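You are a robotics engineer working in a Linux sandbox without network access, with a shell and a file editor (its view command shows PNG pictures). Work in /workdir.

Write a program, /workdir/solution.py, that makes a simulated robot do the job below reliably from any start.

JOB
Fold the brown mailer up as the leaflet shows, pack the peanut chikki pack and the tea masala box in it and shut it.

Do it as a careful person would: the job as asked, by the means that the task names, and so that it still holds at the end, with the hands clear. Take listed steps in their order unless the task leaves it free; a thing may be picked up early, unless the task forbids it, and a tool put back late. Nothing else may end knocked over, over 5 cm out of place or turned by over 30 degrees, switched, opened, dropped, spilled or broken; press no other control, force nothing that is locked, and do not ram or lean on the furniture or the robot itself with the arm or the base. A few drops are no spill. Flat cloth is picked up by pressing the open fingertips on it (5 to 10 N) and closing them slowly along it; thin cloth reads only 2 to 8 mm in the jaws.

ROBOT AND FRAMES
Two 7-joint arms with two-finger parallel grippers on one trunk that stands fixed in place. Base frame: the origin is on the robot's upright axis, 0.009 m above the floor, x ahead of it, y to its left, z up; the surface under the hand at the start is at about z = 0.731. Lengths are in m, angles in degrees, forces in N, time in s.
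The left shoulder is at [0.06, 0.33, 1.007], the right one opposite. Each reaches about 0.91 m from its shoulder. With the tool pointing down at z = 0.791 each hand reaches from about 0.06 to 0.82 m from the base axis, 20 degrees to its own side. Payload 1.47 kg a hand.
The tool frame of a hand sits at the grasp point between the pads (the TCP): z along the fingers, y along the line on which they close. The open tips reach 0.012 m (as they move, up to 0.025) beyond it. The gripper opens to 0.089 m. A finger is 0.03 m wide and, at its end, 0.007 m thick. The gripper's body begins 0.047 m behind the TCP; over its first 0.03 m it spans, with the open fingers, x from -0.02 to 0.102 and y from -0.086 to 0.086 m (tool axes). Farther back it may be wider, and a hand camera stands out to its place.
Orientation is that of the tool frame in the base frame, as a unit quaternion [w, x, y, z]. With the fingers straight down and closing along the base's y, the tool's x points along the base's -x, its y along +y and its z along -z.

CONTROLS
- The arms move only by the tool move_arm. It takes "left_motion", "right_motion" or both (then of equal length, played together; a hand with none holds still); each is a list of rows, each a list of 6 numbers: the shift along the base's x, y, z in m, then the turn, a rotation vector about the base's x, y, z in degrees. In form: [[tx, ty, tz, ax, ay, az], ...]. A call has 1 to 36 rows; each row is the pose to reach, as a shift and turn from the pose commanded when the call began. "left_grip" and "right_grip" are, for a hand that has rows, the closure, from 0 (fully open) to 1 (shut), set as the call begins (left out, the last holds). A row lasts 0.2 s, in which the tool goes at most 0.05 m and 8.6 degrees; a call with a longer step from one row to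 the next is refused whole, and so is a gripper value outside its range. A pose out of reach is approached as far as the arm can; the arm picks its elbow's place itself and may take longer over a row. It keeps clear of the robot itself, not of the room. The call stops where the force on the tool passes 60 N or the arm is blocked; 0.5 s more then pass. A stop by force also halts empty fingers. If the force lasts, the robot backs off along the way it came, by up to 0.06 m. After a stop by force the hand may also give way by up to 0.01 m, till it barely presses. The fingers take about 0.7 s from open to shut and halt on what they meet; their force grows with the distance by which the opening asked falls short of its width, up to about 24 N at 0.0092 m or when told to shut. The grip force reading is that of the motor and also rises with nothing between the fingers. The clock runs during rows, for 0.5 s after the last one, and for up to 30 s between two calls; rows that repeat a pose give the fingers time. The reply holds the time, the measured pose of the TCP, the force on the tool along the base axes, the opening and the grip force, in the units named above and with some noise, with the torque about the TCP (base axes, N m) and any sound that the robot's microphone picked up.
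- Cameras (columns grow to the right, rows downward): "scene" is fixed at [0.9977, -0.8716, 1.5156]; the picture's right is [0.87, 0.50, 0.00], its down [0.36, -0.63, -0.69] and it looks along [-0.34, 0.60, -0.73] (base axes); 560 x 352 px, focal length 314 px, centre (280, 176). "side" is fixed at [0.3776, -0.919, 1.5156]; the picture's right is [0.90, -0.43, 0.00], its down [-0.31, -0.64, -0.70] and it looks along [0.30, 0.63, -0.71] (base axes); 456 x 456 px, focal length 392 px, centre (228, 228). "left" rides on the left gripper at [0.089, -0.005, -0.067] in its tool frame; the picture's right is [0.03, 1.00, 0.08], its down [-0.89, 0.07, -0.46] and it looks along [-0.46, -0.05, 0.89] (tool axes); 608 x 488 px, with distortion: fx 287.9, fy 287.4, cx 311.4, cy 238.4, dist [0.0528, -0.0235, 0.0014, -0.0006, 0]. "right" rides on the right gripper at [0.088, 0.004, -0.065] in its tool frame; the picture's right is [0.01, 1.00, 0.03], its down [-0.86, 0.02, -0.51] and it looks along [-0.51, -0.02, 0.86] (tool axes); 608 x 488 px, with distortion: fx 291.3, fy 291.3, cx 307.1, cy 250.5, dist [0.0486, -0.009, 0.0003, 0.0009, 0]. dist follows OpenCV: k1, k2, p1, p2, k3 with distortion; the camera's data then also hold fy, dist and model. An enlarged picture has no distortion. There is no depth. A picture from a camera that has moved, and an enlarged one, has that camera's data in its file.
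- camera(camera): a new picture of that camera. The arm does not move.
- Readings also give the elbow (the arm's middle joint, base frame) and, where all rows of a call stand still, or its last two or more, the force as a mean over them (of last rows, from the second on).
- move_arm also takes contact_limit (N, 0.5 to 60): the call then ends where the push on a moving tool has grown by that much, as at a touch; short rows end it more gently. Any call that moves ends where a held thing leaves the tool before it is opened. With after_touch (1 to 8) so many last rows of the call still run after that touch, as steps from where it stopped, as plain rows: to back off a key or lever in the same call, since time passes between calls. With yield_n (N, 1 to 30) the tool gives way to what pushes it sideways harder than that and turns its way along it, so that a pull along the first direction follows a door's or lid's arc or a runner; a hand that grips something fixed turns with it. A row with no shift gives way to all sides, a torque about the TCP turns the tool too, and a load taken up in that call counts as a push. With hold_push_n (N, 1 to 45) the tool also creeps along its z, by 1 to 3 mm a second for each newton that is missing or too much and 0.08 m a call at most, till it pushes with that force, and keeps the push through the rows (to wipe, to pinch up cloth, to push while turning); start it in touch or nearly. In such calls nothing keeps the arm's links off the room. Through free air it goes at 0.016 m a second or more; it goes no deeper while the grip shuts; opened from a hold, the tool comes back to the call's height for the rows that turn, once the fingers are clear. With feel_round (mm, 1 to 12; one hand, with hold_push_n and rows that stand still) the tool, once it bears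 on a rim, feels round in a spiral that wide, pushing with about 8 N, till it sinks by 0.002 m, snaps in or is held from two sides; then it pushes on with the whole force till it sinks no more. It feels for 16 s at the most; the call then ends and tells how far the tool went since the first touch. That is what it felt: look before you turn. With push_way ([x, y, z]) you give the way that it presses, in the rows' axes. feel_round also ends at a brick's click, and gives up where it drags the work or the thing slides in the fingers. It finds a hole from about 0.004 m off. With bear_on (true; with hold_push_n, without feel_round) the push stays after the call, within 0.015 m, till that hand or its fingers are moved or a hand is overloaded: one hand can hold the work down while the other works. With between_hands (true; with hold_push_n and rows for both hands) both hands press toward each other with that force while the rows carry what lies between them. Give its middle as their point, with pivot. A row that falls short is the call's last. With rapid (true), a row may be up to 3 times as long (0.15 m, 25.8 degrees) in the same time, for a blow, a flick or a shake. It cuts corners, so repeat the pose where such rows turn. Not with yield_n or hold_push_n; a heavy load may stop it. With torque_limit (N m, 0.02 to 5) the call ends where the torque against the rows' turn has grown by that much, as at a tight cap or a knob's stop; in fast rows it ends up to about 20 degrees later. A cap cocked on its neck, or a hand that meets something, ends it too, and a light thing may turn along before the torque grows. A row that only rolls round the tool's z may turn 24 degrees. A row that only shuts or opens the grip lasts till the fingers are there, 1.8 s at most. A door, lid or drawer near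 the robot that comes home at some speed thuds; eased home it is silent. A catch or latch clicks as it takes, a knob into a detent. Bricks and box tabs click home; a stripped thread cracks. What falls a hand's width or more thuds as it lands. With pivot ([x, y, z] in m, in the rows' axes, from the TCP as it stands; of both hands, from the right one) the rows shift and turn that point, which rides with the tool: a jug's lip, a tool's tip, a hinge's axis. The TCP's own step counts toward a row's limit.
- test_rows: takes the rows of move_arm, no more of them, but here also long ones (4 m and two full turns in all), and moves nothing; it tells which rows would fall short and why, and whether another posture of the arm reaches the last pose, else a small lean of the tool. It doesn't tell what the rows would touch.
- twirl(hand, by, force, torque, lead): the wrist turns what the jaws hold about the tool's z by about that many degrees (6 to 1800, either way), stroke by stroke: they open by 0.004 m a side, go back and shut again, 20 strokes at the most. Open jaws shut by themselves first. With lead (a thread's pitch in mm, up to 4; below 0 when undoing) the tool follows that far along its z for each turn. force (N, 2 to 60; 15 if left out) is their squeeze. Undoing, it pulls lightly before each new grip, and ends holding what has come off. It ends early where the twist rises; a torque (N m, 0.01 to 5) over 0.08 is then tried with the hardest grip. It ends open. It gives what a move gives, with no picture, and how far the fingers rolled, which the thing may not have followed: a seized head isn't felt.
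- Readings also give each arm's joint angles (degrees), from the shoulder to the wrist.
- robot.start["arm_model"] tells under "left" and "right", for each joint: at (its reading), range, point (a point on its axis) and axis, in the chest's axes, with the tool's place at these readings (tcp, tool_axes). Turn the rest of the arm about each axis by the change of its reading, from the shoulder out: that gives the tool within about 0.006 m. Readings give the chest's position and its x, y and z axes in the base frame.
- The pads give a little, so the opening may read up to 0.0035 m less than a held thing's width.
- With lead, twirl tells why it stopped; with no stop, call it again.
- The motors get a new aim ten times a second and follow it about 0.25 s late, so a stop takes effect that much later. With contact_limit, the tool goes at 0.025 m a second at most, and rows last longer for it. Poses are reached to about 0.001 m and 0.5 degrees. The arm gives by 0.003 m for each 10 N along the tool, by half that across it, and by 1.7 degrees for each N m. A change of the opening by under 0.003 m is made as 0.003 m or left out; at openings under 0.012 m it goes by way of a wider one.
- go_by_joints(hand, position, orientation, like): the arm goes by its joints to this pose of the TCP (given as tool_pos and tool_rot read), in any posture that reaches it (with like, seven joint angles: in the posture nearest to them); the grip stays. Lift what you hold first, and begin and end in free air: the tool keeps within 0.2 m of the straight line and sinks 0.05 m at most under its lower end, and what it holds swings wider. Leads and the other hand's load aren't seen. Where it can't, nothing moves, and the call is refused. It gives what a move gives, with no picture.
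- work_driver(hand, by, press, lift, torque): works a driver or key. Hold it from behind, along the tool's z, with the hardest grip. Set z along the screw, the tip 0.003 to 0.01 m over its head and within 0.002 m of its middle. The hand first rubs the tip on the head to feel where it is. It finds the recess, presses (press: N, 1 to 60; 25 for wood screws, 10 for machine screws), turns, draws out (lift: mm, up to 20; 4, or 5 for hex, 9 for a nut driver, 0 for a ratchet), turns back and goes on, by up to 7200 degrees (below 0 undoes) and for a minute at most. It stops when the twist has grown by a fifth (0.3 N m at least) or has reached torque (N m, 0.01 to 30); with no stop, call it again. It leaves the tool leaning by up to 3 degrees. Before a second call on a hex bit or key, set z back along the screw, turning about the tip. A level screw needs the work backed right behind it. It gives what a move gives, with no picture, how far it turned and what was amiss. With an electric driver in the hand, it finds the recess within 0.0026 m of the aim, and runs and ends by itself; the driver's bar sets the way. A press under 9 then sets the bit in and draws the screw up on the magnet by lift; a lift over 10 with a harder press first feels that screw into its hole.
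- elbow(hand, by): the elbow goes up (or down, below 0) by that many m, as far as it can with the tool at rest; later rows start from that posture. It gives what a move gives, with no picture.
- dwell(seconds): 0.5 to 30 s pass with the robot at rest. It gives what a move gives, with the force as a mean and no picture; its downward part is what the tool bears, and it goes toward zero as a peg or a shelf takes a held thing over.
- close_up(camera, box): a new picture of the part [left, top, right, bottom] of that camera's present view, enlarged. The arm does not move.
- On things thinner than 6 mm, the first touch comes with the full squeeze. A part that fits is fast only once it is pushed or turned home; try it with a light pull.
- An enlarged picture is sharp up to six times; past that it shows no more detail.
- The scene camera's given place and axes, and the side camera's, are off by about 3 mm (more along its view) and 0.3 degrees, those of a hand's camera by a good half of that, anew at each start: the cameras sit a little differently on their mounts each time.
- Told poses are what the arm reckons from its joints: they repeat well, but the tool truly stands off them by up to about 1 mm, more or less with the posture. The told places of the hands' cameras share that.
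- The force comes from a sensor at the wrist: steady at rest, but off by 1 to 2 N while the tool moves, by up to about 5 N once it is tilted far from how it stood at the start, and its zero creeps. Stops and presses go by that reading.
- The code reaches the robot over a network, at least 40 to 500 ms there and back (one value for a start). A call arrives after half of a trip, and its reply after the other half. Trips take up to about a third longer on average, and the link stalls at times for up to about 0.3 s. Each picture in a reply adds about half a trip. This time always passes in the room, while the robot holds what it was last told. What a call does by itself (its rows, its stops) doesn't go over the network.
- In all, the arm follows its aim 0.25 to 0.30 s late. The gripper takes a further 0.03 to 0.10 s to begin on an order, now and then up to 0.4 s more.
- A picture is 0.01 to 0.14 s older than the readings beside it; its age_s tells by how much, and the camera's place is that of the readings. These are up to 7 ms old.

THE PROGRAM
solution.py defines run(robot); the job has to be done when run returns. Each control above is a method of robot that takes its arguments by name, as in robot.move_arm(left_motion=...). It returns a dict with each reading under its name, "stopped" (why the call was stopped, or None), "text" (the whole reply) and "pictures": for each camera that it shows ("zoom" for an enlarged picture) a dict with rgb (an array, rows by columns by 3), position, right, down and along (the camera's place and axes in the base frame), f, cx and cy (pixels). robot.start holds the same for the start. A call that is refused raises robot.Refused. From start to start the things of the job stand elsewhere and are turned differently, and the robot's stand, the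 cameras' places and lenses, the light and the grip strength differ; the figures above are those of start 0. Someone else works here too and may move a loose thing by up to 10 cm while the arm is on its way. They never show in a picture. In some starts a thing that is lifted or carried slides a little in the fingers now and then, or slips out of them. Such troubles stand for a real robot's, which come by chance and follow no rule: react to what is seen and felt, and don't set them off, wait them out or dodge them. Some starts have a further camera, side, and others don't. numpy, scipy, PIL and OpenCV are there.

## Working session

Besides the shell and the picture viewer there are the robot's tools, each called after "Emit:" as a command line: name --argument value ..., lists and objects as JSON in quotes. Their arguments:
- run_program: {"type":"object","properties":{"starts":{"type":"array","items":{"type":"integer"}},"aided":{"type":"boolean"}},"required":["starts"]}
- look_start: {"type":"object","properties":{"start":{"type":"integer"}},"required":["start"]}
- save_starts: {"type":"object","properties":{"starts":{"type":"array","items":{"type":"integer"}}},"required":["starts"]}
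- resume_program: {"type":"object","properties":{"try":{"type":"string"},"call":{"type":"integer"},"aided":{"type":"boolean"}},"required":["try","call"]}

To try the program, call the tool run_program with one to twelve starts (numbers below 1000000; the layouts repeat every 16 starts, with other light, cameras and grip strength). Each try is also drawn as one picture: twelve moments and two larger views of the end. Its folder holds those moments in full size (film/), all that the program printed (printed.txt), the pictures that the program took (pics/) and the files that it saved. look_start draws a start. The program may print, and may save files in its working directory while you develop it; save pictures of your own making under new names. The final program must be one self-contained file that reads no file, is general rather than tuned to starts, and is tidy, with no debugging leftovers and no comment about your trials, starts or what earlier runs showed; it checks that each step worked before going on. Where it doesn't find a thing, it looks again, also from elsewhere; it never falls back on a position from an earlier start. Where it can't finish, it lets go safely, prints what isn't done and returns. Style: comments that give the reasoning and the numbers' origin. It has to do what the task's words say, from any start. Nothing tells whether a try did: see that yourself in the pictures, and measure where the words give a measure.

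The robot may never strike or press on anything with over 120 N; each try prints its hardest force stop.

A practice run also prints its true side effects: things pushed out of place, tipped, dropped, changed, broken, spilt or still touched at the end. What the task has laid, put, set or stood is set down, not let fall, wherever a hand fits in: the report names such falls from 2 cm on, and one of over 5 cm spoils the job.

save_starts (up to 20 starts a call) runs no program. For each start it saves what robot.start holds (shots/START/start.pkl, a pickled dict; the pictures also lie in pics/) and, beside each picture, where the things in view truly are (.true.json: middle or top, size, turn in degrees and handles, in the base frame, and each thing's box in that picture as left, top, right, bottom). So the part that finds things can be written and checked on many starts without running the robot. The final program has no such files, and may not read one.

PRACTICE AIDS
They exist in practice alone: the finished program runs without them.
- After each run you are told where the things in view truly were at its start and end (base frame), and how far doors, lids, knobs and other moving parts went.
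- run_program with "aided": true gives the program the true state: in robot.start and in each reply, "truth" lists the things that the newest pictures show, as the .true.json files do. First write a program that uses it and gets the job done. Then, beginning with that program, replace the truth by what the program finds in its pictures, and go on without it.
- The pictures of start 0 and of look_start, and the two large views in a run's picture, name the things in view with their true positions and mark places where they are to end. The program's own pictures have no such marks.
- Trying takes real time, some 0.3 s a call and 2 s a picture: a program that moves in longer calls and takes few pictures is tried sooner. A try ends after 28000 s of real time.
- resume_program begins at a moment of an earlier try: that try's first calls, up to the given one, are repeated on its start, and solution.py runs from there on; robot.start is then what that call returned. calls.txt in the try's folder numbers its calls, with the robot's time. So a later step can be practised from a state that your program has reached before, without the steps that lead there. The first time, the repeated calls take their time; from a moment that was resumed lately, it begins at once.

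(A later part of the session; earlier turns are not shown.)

```bash
cd /workdir; awk '/#3[2-9][0-9]|#4[0-3][0-9]/' runs/048_start126/log.txt | cut -c1-125 | head -92
```

```text
#322 BEAR holding_ears l [-7.6 89.5 47.9] [ 0.  0. 30.] F [-1.7  0.5 27.3] True o2.9 
#323 swing_to look<see_mailer r [-38.7 147.5 330.1] F [ 0.2 -0.1 -0.3] o30.8  
#324  look<see_mailer r [-39.1 147.9 330.6] F [ 0.2 -0.2 -0.3] o88.8  
  SEEN #326 bw=87 fw=81 lbe=94(+3) lfe=93 rbe=92 rfe=92 riw=13 rlw=2 row=56 rwt=32 | [571.1  -1.7 741. ] -3.7 err [-0.7 -1.  
#330  roll_in<lock_wall r [ -1.1 105.4  77.2] F [0.8 1.5 0.1] o50.1  
#331  roll_in<lock_wall r [-2.2 83.  54.6] F [-1.6  1.2  0.1] o50.4  
#332  roll_in<lock_wall r [-1.5 80.2 54. ] F [-2.2  1.8  0.5] o46.4  
#333  roll_in<lock_wall r [-1.3 77.8 52.3] F [-3.2  2.8  2.9] o41.2  
  NOTE #334 'stopped in row 1 (right hand): the held thing left the tool ['stopped in row 1 (right hand): the held thing left
#337  roll_in<lock_wall r [-1.9 76.6 50. ] F [-0.4  2.2  3.9] o37.2  
#338  roll_in<lock_wall r [-3.  77.4 45.3] F [-0.8  5.1  1.7] o32.8  
#339  roll_in<lock_wall r [-2.2 79.4 42.5] F [-0.7  3.3  4. ] o27.6  
#340  roll_in<lock_wall r [-2.2 82.2 41.5] F [-0.3  2.8  3.9] o21.2  
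#341  roll_in<lock_wall r [-2.7 89.7 42.8] F [-2.1 -1.5 -0.7] o9.2  
#343 BEAR press_home r [-3.3 89.8 41.8] [ 0.  0. 15.] F [-0.8 -0.2 13.5] True o9.2 
#344 BEAR press_home r [-3.4 89.8 41.4] [ 0.  0. 26.] F [ 0.2  0.7 24.4] True o9.2 
#346  press_home<roll_in r [-6.3 89.3 40.1] F [ 1.9 -0.4  1.8] o10.0  
#347  press_home<roll_in r [-6.1 89.3 38.7] F [-2.8  0.2 36.8] o10.4  
#347 BEAR press_home r [-6.1 89.3 38.7] [ 0.  0. 38.] F [-2.8  0.2 36.8] True o10.4 
#348 BEAR press_home r [-6.2 89.3 38.4] [ 0.  0. 48.] F [ 1.   0.7 43.8] True o10.0 
#350  roll_in<lock_wall r [-6.6 89.8 39.6] F [-0.8 -0.  -0.2] o24.8  
#355  roll_in<lock_wall r [ -0.8 105.1  76.2] F [ 0.1 -0.2 -0.2] o49.7  
#356  roll_in<lock_wall r [-1.1 82.5 55.3] F [-0.5  0.9 -0.9] o50.1  
#357  roll_in<lock_wall r [-1.5 79.7 53. ] F [-0.2  0.7 -0.7] o46.4  
#358  roll_in<lock_wall r [-1.9 76.7 51.4] F [-0.5  1.5 -0.6] o42.4  
#359  roll_in<lock_wall r [-2.  75.8 47.5] F [-1.5  1.5  0.5] o36.8  
#360  roll_in<lock_wall r [-1.2 77.  45.4] F [-1.9  3.7  0.7] o32.4  
#361  roll_in<lock_wall r [-0.6 79.7 43.2] F [-0.5  3.6  2.4] o26.4  
#362  roll_in<lock_wall r [-1.9 81.6 40.3] F [0.1 2.2 2.1] o21.6  
#363  roll_in<lock_wall r [-2.8 89.3 42.9] F [-2.  -2.4 -3. ] o9.2  
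#365 BEAR press_home r [-4.7 88.4 40.9] [ 0.  0. 15.] F [ 1.7 -0.2 14.9] True o9.2 
#368 BEAR press_home r [-7.8 88.  39.6] [ 0.  0. 26.] F [ 0.7  1.1 23.7] True o9.2 
#370  press_home<roll_in r [-7.8 87.8 40. ] F [-1.7 -1.7  1.1] o10.8  
#371  press_home<roll_in r [-6.4 87.4 39. ] F [-6.6 -3.  34.5] o11.2  
#371 BEAR press_home r [-6.4 87.4 39. ] [ 0.  0. 38.] F [-6.6 -3.  34.5] True o11.2 
#373 BEAR press_home r [-6.1 87.7 39.1] [ 0.  0. 48.] F [-2.   1.  42.5] True o10.8 
#375  roll_in<lock_wall r [-7.6 88.2 39.6] F [-0.4 -1.2  1.3] o24.8  
#380  roll_in<lock_wall r [  0.6 108.1  77. ] F [0.6 5.6 2.5] o50.1  
#381  roll_in<lock_wall r [ 0.2 83.9 57.2] F [-0.6  3.3  4.1] o50.8  
  NOTE #382 'stopped in row 1 (right hand): the held thing left the tool ['stopped in row 1 (right hand): the held thing left
#384  roll_in<lock_wall r [-0.8 80.8 55.1] F [1.7 1.9 0.6] o46.8  
#385  roll_in<lock_wall r [-0.6 77.5 54.5] F [0.1 2.8 5.1] o43.2  
#386  roll_in<lock_wall r [-1.  75.4 54.3] F [-1.4  2.4 10.8] o39.6  
#387  roll_in<lock_wall r [ 1.1 75.6 51.2] F [-4.2 -5.   1.8] o34.8 ['the right forearm leant on something, up to 30 N'] 
#388  roll_in<lock_wall r [-2.4 78.7 41.6] F [-0.2  1.9  2.5] o24.8 ['the right forearm leant on something, up to 25 N'] 
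#389  roll_in<lock_wall r [-2.5 80.  41.2] F [-0.4 -1.6  2.6] o21.6  
  NOTE #390 'stopped in row 3 (right hand): the held thing left the tool ['stopped in row 3 (right hand): the held thing left
#392  roll_in<lock_wall r [-2.9 88.5 43.2] F [-0.4 -3.8 -0.6] o9.2  
#394 BEAR press_home r [-3.1 88.7 42.2] [ 0.  0. 15.] F [-2.  -1.5 13.4] True o9.2 
#395 BEAR press_home r [-3.  88.7 41.7] [ 0.  0. 26.] F [-2.9  2.5 28.4] True o9.2 
#397  press_home<roll_in r [-4.8 88.6 41.8] F [1.1 1.4 0.2] o9.6  
#398  press_home<roll_in r [-4.7 88.4 39.3] F [-2.8  1.4 34.3] o10.4  
#398 BEAR press_home r [-4.7 88.4 39.3] [ 0.  0. 38.] F [-2.8  1.4 34.3] True o10.4 
#399 BEAR press_home r [-4.8 88.4 38.9] [ 0.  0. 48.] F [-3.2  0.9 45.9] True o10.0 
#401  roll_in<lock_wall r [-6.5 88.7 40.4] F [ 0.4 -0.6  0.1] o24.1  
#406  roll_in<lock_wall r [ -1.  104.4  76.8] F [-0.5  1.   0.9] o50.1  
#407  roll_in<lock_wall r [-0.3 83.9 57.2] F [-0.7  3.9  5.4] o51.2  
  NOTE #408 'stopped in row 1 (right hand): the held thing left the tool ['stopped in row 1 (right hand): the held thing left
#410  roll_in<lock_wall r [-0.6 80.8 55.4] F [-1.8  1.4  4.3] o46.0  
#411  roll_in<lock_wall r [-0.3 77.3 57.1] F [-2.   2.1 10.3] o43.6  
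#412  roll_in<lock_wall r [-0.7 75.  57.3] F [-3.2  1.  15.6] o40.0  
#413  roll_in<lock_wall r [-0.6 75.1 54.2] F [-3.6  2.8 15.5] o36.0  
  NOTE #414 'stopped in row 1 (right hand): the held thing left the tool ['stopped in row 1 (right hand): the held thing left
#416  roll_in<lock_wall r [-1.5 80.3 41.4] F [-0.4  2.2  2.9] o25.2  
#417  roll_in<lock_wall r [-1.6 81.2 41.6] F [0.9 1.1 1.9] o21.2  
#418  roll_in<lock_wall r [-3.  87.6 43.4] F [-0.4 -2.8 -1.3] o9.2  
#420 BEAR press_home r [-3.5 87.8 41.2] [ 0.  0. 15.] F [ 1.1 -0.4 14.7] True o9.2 
#421 BEAR press_home r [-3.5 87.8 41.1] [ 0.  0. 26.] F [-0.3 -0.6 24.9] True o9.2 
#423  press_home<roll_in r [-3.  86.5 42.3] F [0.4 1.7 0.8] o10.4  
#424  press_home<roll_in r [-3.1 87.  39.2] F [ 1.1 -2.8 32.9] o10.8  
#425 BEAR press_home r [-3.2 87.  38.9] [ 0.  0. 38.] F [ 0.9 -1.1 34.7] True o10.8 
#426 BEAR press_home r [-3.1 87.  39. ] [ 0.  0. 48.] F [-4.7 -1.7 43.3] True o10.8 
#428  roll_in<lock_wall r [-5.2 87.2 40.3] F [-0.6 -0.5  1.9] o24.4  
#431  holding_ears<__exit__ l [-8.5 94.  38.5] F [ 0.8  0.1 -0.1] o24.1  
#433 swing_to look<see_mailer r [-37.3 147.4 329.7] F [-0.9 -0.6  0.3] o24.4  
#434  look<see_mailer r [-37.4 147.2 329.7] F [-1.  -0.7  0.4] o88.8  
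  SEEN #436 bw=71 fw=76 lbe=93(+4) lfe=93(+3) l=-3 rbe=92 rfe=92(+3) riw=88(+17) rlw=6 row=56 rwt=89(+47) | [566.    1.1 741.
#437  look<see_pack r [-130.   260.   329.9] F [-0.7 -0.7  0.8] o88.8  
#438 swing_to look<see_pack l [ 62.8 261.9 330.1] F [ 0.1  0.4 -0.1] o24.1  
#439  look<see_pack l [ 62.7 261.9 330. ] F [ 0.2  0.4 -0.2] o88.8  
```

```bash
cd /workdir; cat dev/exp2.py | head -40; for r in runs/04[18]_start* runs/039_start*; do echo $r $(grep -m1 "BEAR holding_ears" $r/log.txt | cut -d' ' -f4-9 | cut -c1-24) $(grep -A4 -m1 "BEAR holding_ears" $r/log.txt | grep SEEN | cut -d' ' -f5,6); grep "roll_in\|press_home\|click" $r/log.txt | grep -v NOTE | awk '/o9\.|o10\.|o11\.|o12\./' | head -6 | sed 's/<[a-z_]*//; s/heard: //' | cut -c1-105; done | head -130
```

```text
def fold_up(hands, packs):
    for hand in hands: hand.shift((LOOKOUT - hand.aim[0][2]) * W)
    persist(hands[0], survey, hands)
    near, far = nearer_first(hands)
    for pack in packs:
        clear_away(near, pack)
        h = hand_beside(near, pack.origin); goal = h.local(pack.origin) + (-20, 25, 0); log('  GOAL', goal)
        slide(h, pack, goal); see_pack(h, pack)
    for h in hands:
        top = tip_on((-10, 245, 0), tool(-150, 16))
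        if all(np.linalg.norm(h.local(p.origin) - (-10, 245, 0)) > 90 for p in packs):
            h.enter([moved(top, 100 * W), moved(top, 5 * W)]); h.bear(6 * W, within=12); h.shift((-15, 0, 0), step=4, settle=2); h.shift((0, 15, 0), step=4, settle=2); h.let_up(); h.leave(moved(top, 100 * W)); break
    raise Failed('end')
runs/041_start105
runs/041_start106 l [-9.3 90.8 40.6] [ 0. bw=91 fw=91(+5)
#311  roll_in r [-3.  86.9 46.2] F [0.  2.9 4.5] o9.2  
#312 BEAR press_home r [-3.1 87.8 46. ] [ 0.  0. 15.] F [-1.   0.4 13.8] True o9.2 
#313 BEAR press_home r [-3.  87.9 45.5] [ 0.  0. 26.] F [-0.4  2.2 24.5] True o9.2 
#315  press_home r [-4.3 89.2 44.7] F [ 0.2 -1.6 -0.7] o9.6  
#316  press_home r [-5.7 88.8 36.8] F [-0.9  1.7 31.4] o10.0 ['click, click'] 
#379  roll_in l [-1.7 89.9 45.8] F [2.1 0.8 3. ] o9.2  
runs/041_start107 r [-6.9 89.3 48.7] [ 0. bw=86 fw=83
#337  roll_in l [-3.  89.3 42.2] F [ 0.9 -1.4  0.9] o9.1  
#339 BEAR press_home l [-3.3 89.6 40.6] [ 0.  0. 15.] F [ 0.7  1.7 15.2] True o9.1 
#340 BEAR press_home l [-3.2 89.6 40.3] [ 0.  0. 26.] F [-0.7 -0.5 23.1] True o9.1 
#342  press_home l [-3.  88.9 40.6] F [-0.1 -0.1  1.7] o10.4  
#343  press_home l [-3.2 88.9 37.8] F [ 1.1 -2.6 30.7] o10.9 ['click, click'] 
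#408  roll_in r [-2.4 89.8 41.9] F [-3.7  0.4 -4.6] o9.1  
runs/041_start108 l [-8.5 90.1 40.6] [ 0. bw=92 fw=91
#360  roll_in r [-2.6 90.1 42.9] F [-0.4 -0.7 -2.5] o9.6  
#362 BEAR press_home r [-2.9 89.4 39.7] [ 0.  0. 15.] F [-0.5 -0.8 14. ] True o9.3 
#363 BEAR press_home r [-3.1 89.6 39.1] [ 0.  0. 26.] F [ 3.4  1.6 23.5] True o9.6 
#364  let_up r [-1.7 89.9 38.8] F [-1.3 -1.2  0.9] o9.6 ['click, click'] 
#365  press_home r [-2.1 90.1 38.7] F [-0.  -1.3  2.8] o10.4  
#366  press_home r [-2.4 89.9 37. ] F [ 4.6 -3.6 28.1] o10.4  
runs/041_start29 l [-8.4 89.6 44.2] [ 0. bw=92 fw=84
#315  roll_in r [-2.  90.  43.4] F [2.7 1.4 0. ] o9.2  
#317 BEAR press_home r [-2.  90.  42.4] [ 0.  0. 15.] F [-1.  -0.5 13.2] True o9.2 
#318 BEAR press_home r [-2.  90.  42.2] [ 0.  0. 26.] F [-0.1  0.5 24.5] True o9.2 
#320  press_home r [-2.3 91.1 41.9] F [-0.3 -1.5 -0.3] o10.9  
#321  press_home r [-1.8 90.8 39. ] F [ 1.   0.6 31.4] o10.4  
#322 BEAR press_home r [-1.8 90.7 38.9] [ 0.  0. 38.] F [-1.2  0.5 35.7] True o10.4 
runs/041_start96 l [-7.3 89.3 48.3] [ 0. bw=86 fw=83
#316  roll_in r [-2.1 89.7 44. ] F [ 0.2 -0.1 -0.5] o9.2  
#317 BEAR press_home r [-2.4 90.1 43.4] [ 0.  0. 15.] F [-0.8  0.2 13. ] True o9.2 
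#318 BEAR press_home r [-2.5 90.2 42.9] [ 0.  0. 26.] F [-1.4  0.5 26.6] True o9.6 
#320  press_home r [-2.8 89.1 45.1] F [0.4 0.7 0.1] o10.4  
#321  press_home r [-3.1 88.  37.1] F [-9.4  5.1 41.5] o12.9 ['click, click'] 
#382  roll_in l [-1.5 90.3 46.9] F [2.6 2.7 5.7] o9.2  
runs/048_start115 l [-9.8 92. 39.1] [ bw=92 fw=91
#357  roll_in r [-2.2 89.9 43.5] F [ 0.9 -1.2  0.1] o9.2  
#358 BEAR press_home r [-2.3 89.8 43.2] [ 0.  0. 15.] F [-1.5  0.5 15. ] True o9.2 
#359 BEAR press_home r [-2.3 89.8 43. ] [ 0.  0. 26.] F [-0.9 -0.5 23.4] True o9.2 
#361  press_home r [-3.9 88.1 43.6] F [0.4 2.  0.7] o10.5  
#362  press_home r [-5.1 88.8 36.7] F [ 2.7 -7.7 38.5] o10.5 ['click, click'] 
#425  roll_in l [-2.6 88.3 46.3] F [ 2.5 -2.5  2. ] o9.2  
runs/048_start117 r [-7.1 90. 46.2] [ bw=88 fw=91
#334  roll_in l [-2.4 89.  43.5] F [-0.1 -3.2 -0.8] o9.2  
#336 BEAR press_home l [-2.5 89.1 42. ] [ 0.  0. 15.] F [ 0.8 -0.2 15.1] True o9.2 
#338 BEAR press_home l [-2.2 89.2 41.4] [ 0.  0. 26.] F [ 0.9  0.3 27.1] True o9.2 
#340  press_home l [-3.1 87.7 42.5] F [0.4 1.3 1.7] o11.5  
#341  press_home l [-2.7 87.7 40.8] F [ 0.5 -5.6 37.7] o12.4  
#341 BEAR press_home l [-2.7 87.7 40.8] [ 0.  0. 38.] F [ 0.5 -5.6 37.7] True o12.4 
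runs/048_start120 l [-8.4 89.7 42.4] [ 0. bw=92 fw=91(+5)
#340  roll_in r [-2.3 89.2 43.4] F [ 4.  -0.8 -0.8] o9.2  
#341 BEAR press_home r [-1.9 88.8 42.5] [ 0.  0. 15.] F [ 2.8 -1.5 13.8] True o9.2 
#342 BEAR press_home r [-2.  88.8 42.1] [ 0.  0. 26.] F [-0.3  0.3 23. ] True o9.2 
#344  press_home r [-0.7 88.3 43.7] F [ 3.8  0.5 -0.1] o10.4  
#345  press_home r [-1.9 87.5 37.4] F [ 5.4 -0.2 36.6] o11.6 ['click, click'] 
#407  roll_in l [-1.5 90.4 46.7] F [-1.6  1.3  5.9] o9.2  
runs/048_start121 r [-7.9 89.8 41.5] [ 0. bw=92 fw=91
#337  roll_in l [-2.1 86.3 46.7] F [-1.9  3.5  7.4] o9.2  
#338 BEAR press_home l [-2.2 87.3 46.4] [ 0.  0. 15.] F [ 0.   1.3 13.4] True o9.2 
#339 BEAR press_home l [-2.5 87.6 46.1] [ 0.  0. 26.] F [-2.1  0.8 23.3] True o9.2 
#341  press_home l [-4.1 88.7 45.1] F [ 0.3 -1.   0.5] o10.4  
#342  press_home l [-5.1 88.2 36.6] F [-2.9  2.7 33.1] o10.8 ['click, click'] 
#407  roll_in r [-2.3 91.1 47.1] F [1.  2.5 7.3] o9.2  
runs/048_start126 l [-7.6 89.5 47.9] [ 0. bw=87 fw=81
#341  roll_in r [-2.7 89.7 42.8] F [-2.1 -1.5 -0.7] o9.2  
#343 BEAR press_home r [-3.3 89.8 41.8] [ 0.  0. 15.] F [-0.8 -0.2 13.5] True o9.2 
#344 BEAR press_home r [-3.4 89.8 41.4] [ 0.  0. 26.] F [ 0.2  0.7 24.4] True o9.2 
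#346  press_home r [-6.3 89.3 40.1] F [ 1.9 -0.4  1.8] o10.0  
#347  press_home r [-6.1 89.3 38.7] F [-2.8  0.2 36.8] o10.4  
#347 BEAR press_home r [-6.1 89.3 38.7] [ 0.  0. 38.] F [-2.8  0.2 36.8] True o10.4 
runs/048_start127 r [-8.6 90.5 41.2] [ 0. bw=92 fw=85
#322  roll_in l [-2.2 89.8 42.9] F [ 1.5 -0.9 -1.4] o9.3  
#324 BEAR press_home l [-2.2 88.9 40.6] [ 0.  0. 15.] F [ 0.2 -0.  14.3] True o9.6 
#325 BEAR press_home l [-2.  88.7 40.2] [ 0.  0. 26.] F [ 0.3  0.4 25.2] True o9.6 
#327  press_home l [-2.1 88.2 40.1] F [-0.2  0.5 -0.1] o10.8  
#328  press_home l [-1.8 88.2 37.5] F [ 1.2 -0.8 32.3] o10.8 ['click, click'] 
#394  roll_in r [-2.3 89.5 43. ] F [-0.9 -0.1  0.1] o9.3  
runs/039_start1 r [-7.7 89.9 49.2] [ 0. bw=86 fw=82
#441  roll_in l [-2.1 89.4 45.7] F [ 1.2 -2.3  2. ] o9.2  
#442 BEAR press_home l [-2.4 89.3 45.4] [ 0.  0. 15.] F [-0.3  0.5 13.9] True o9.2 
#443 BEAR press_home l [-2.6 89.4 45. ] [ 0.  0. 26.] F [ 0.  -1.  24.5] True o9.2 
#445  press_home l [-0.8 89.  45.5] F [0.2 0.1 0.9] o10.4  
#446  press_home l [-2.9 89.1 37. ] F [-0.2 -0.1 41.6] o11.6 ['click, click'] 
#513  roll_in r [-1.7 89.5 47.7] F [-1.9  0.6  5.7] o9.2  
runs/039_start18 l [-7.8 89.4 48.6] [ 0. bw=87 fw=82
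#410  roll_in r [-2.  89.2 43.6] F [ 2.4 -2.6 -0.2] o9.6  
#411 BEAR press_home r [-1.8 89.2 43.2] [ 0.  0. 15.] F [-0.1  0.7 12.7] True o9.3 
#412 BEAR press_home r [-2.3 89.5 42.9] [ 0.  0. 26.] F [-2.8  0.4 23.1] True o9.3 
#414  press_home r [-3.7 88.4 42.3] F [-0.3 -0.7  0.3] o10.2  
#415  press_home r [-4.1 88.1 36.6] F [ 0.2 -3.4 30.6] o11.2 ['click, click'] 
#483  roll_in l [-1.3 90.1 46.3] F [0.7 0.8 3.8] o9.3  
runs/039_start20 r [-9.5 89.8 40.7] [ 0. bw=92 fw=85
#330  roll_in l [-2.4 89.8 44.1] F [-0.2  0.5  0.1] o9.4  
#332 BEAR press_home l [-3.  90.3 40.8] [ 0.  0. 15.] F [ 0.5 -0.4 13. ] True o9.4 
#333 BEAR press_home l [-2.9 90.3 40.6] [ 0.  0. 26.] F [-1.3 -0.2 24.7] True o9.4 
#335  press_home l [-3.5 90.2 39.9] F [-0.7 -1.6  2.7] o10.5  
#336  press_home l [-3.5 90.3 37.9] F [-1.1 -5.1 35.6] o10.5  
#336 BEAR press_home l [-3.5 90.3 37.9] [ 0.  0. 38.] F [-1.1 -5.1 35.6] True o10.5 
runs/039_start29 l [-6.8 89.3 44.1] [ 0. bw=90 fw=91
runs/039_start6 l [-8.6 88.7 47.4] [ 0. bw=89 fw=82
#354  roll_in r [-2.6 89.3 43.6] F [ 1.9 -2.8 -1.3] o9.2  
#357 BEAR press_home r [-2.4 89.9 41.5] [ 0.  0. 15.] F [ 1.6  0.4 15. ] True o9.2 
#358 BEAR press_home r [-2.4 89.9 40.9] [ 0.  0. 26.] F [ 0.  -1.1 23.6] True o9.2 
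#360  press_home r [-1.1 89.3 41.1] F [0.3 2.3 0.9] o9.5  
#361  press_home r [-1.1 89.7 39.7] F [ 1.1  0.6 34.9] o9.5  
#361 BEAR press_home r [-1.1 89.7 39.7] [ 0.  0. 38.] F [ 1.1  0.6 34.9] True o9.5 
runs/039_start7 r [-8.2 89.5 43.7] [ 0. bw=91 fw=85
#343  roll_in l [-2.  88.9 43.6] F [ 0.4 -0.1 -2. ] o9.1  
#345 BEAR press_home l [-2.4 89.5 41.9] [ 0.  0. 15.] F [ 0.   0.4 15.2] True o9.1 
#346 BEAR press_home l [-2.5 89.5 41.6] [ 0.  0. 26.] F [-2.   0.3 24.2] True o9.1 
#348  press_home l [-4.6 89.6 40.7] F [ 1.4 -2.2  0.4] o10.3  
#349  press_home l [-4.2 89.5 39.3] F [-0.   0.7 38.9] o11.3  
#349 BEAR press_home l [-4.2 89.5 39.3] [ 0.  0. 38.] F [-0.   0.7 38.9] True o11.3 
```

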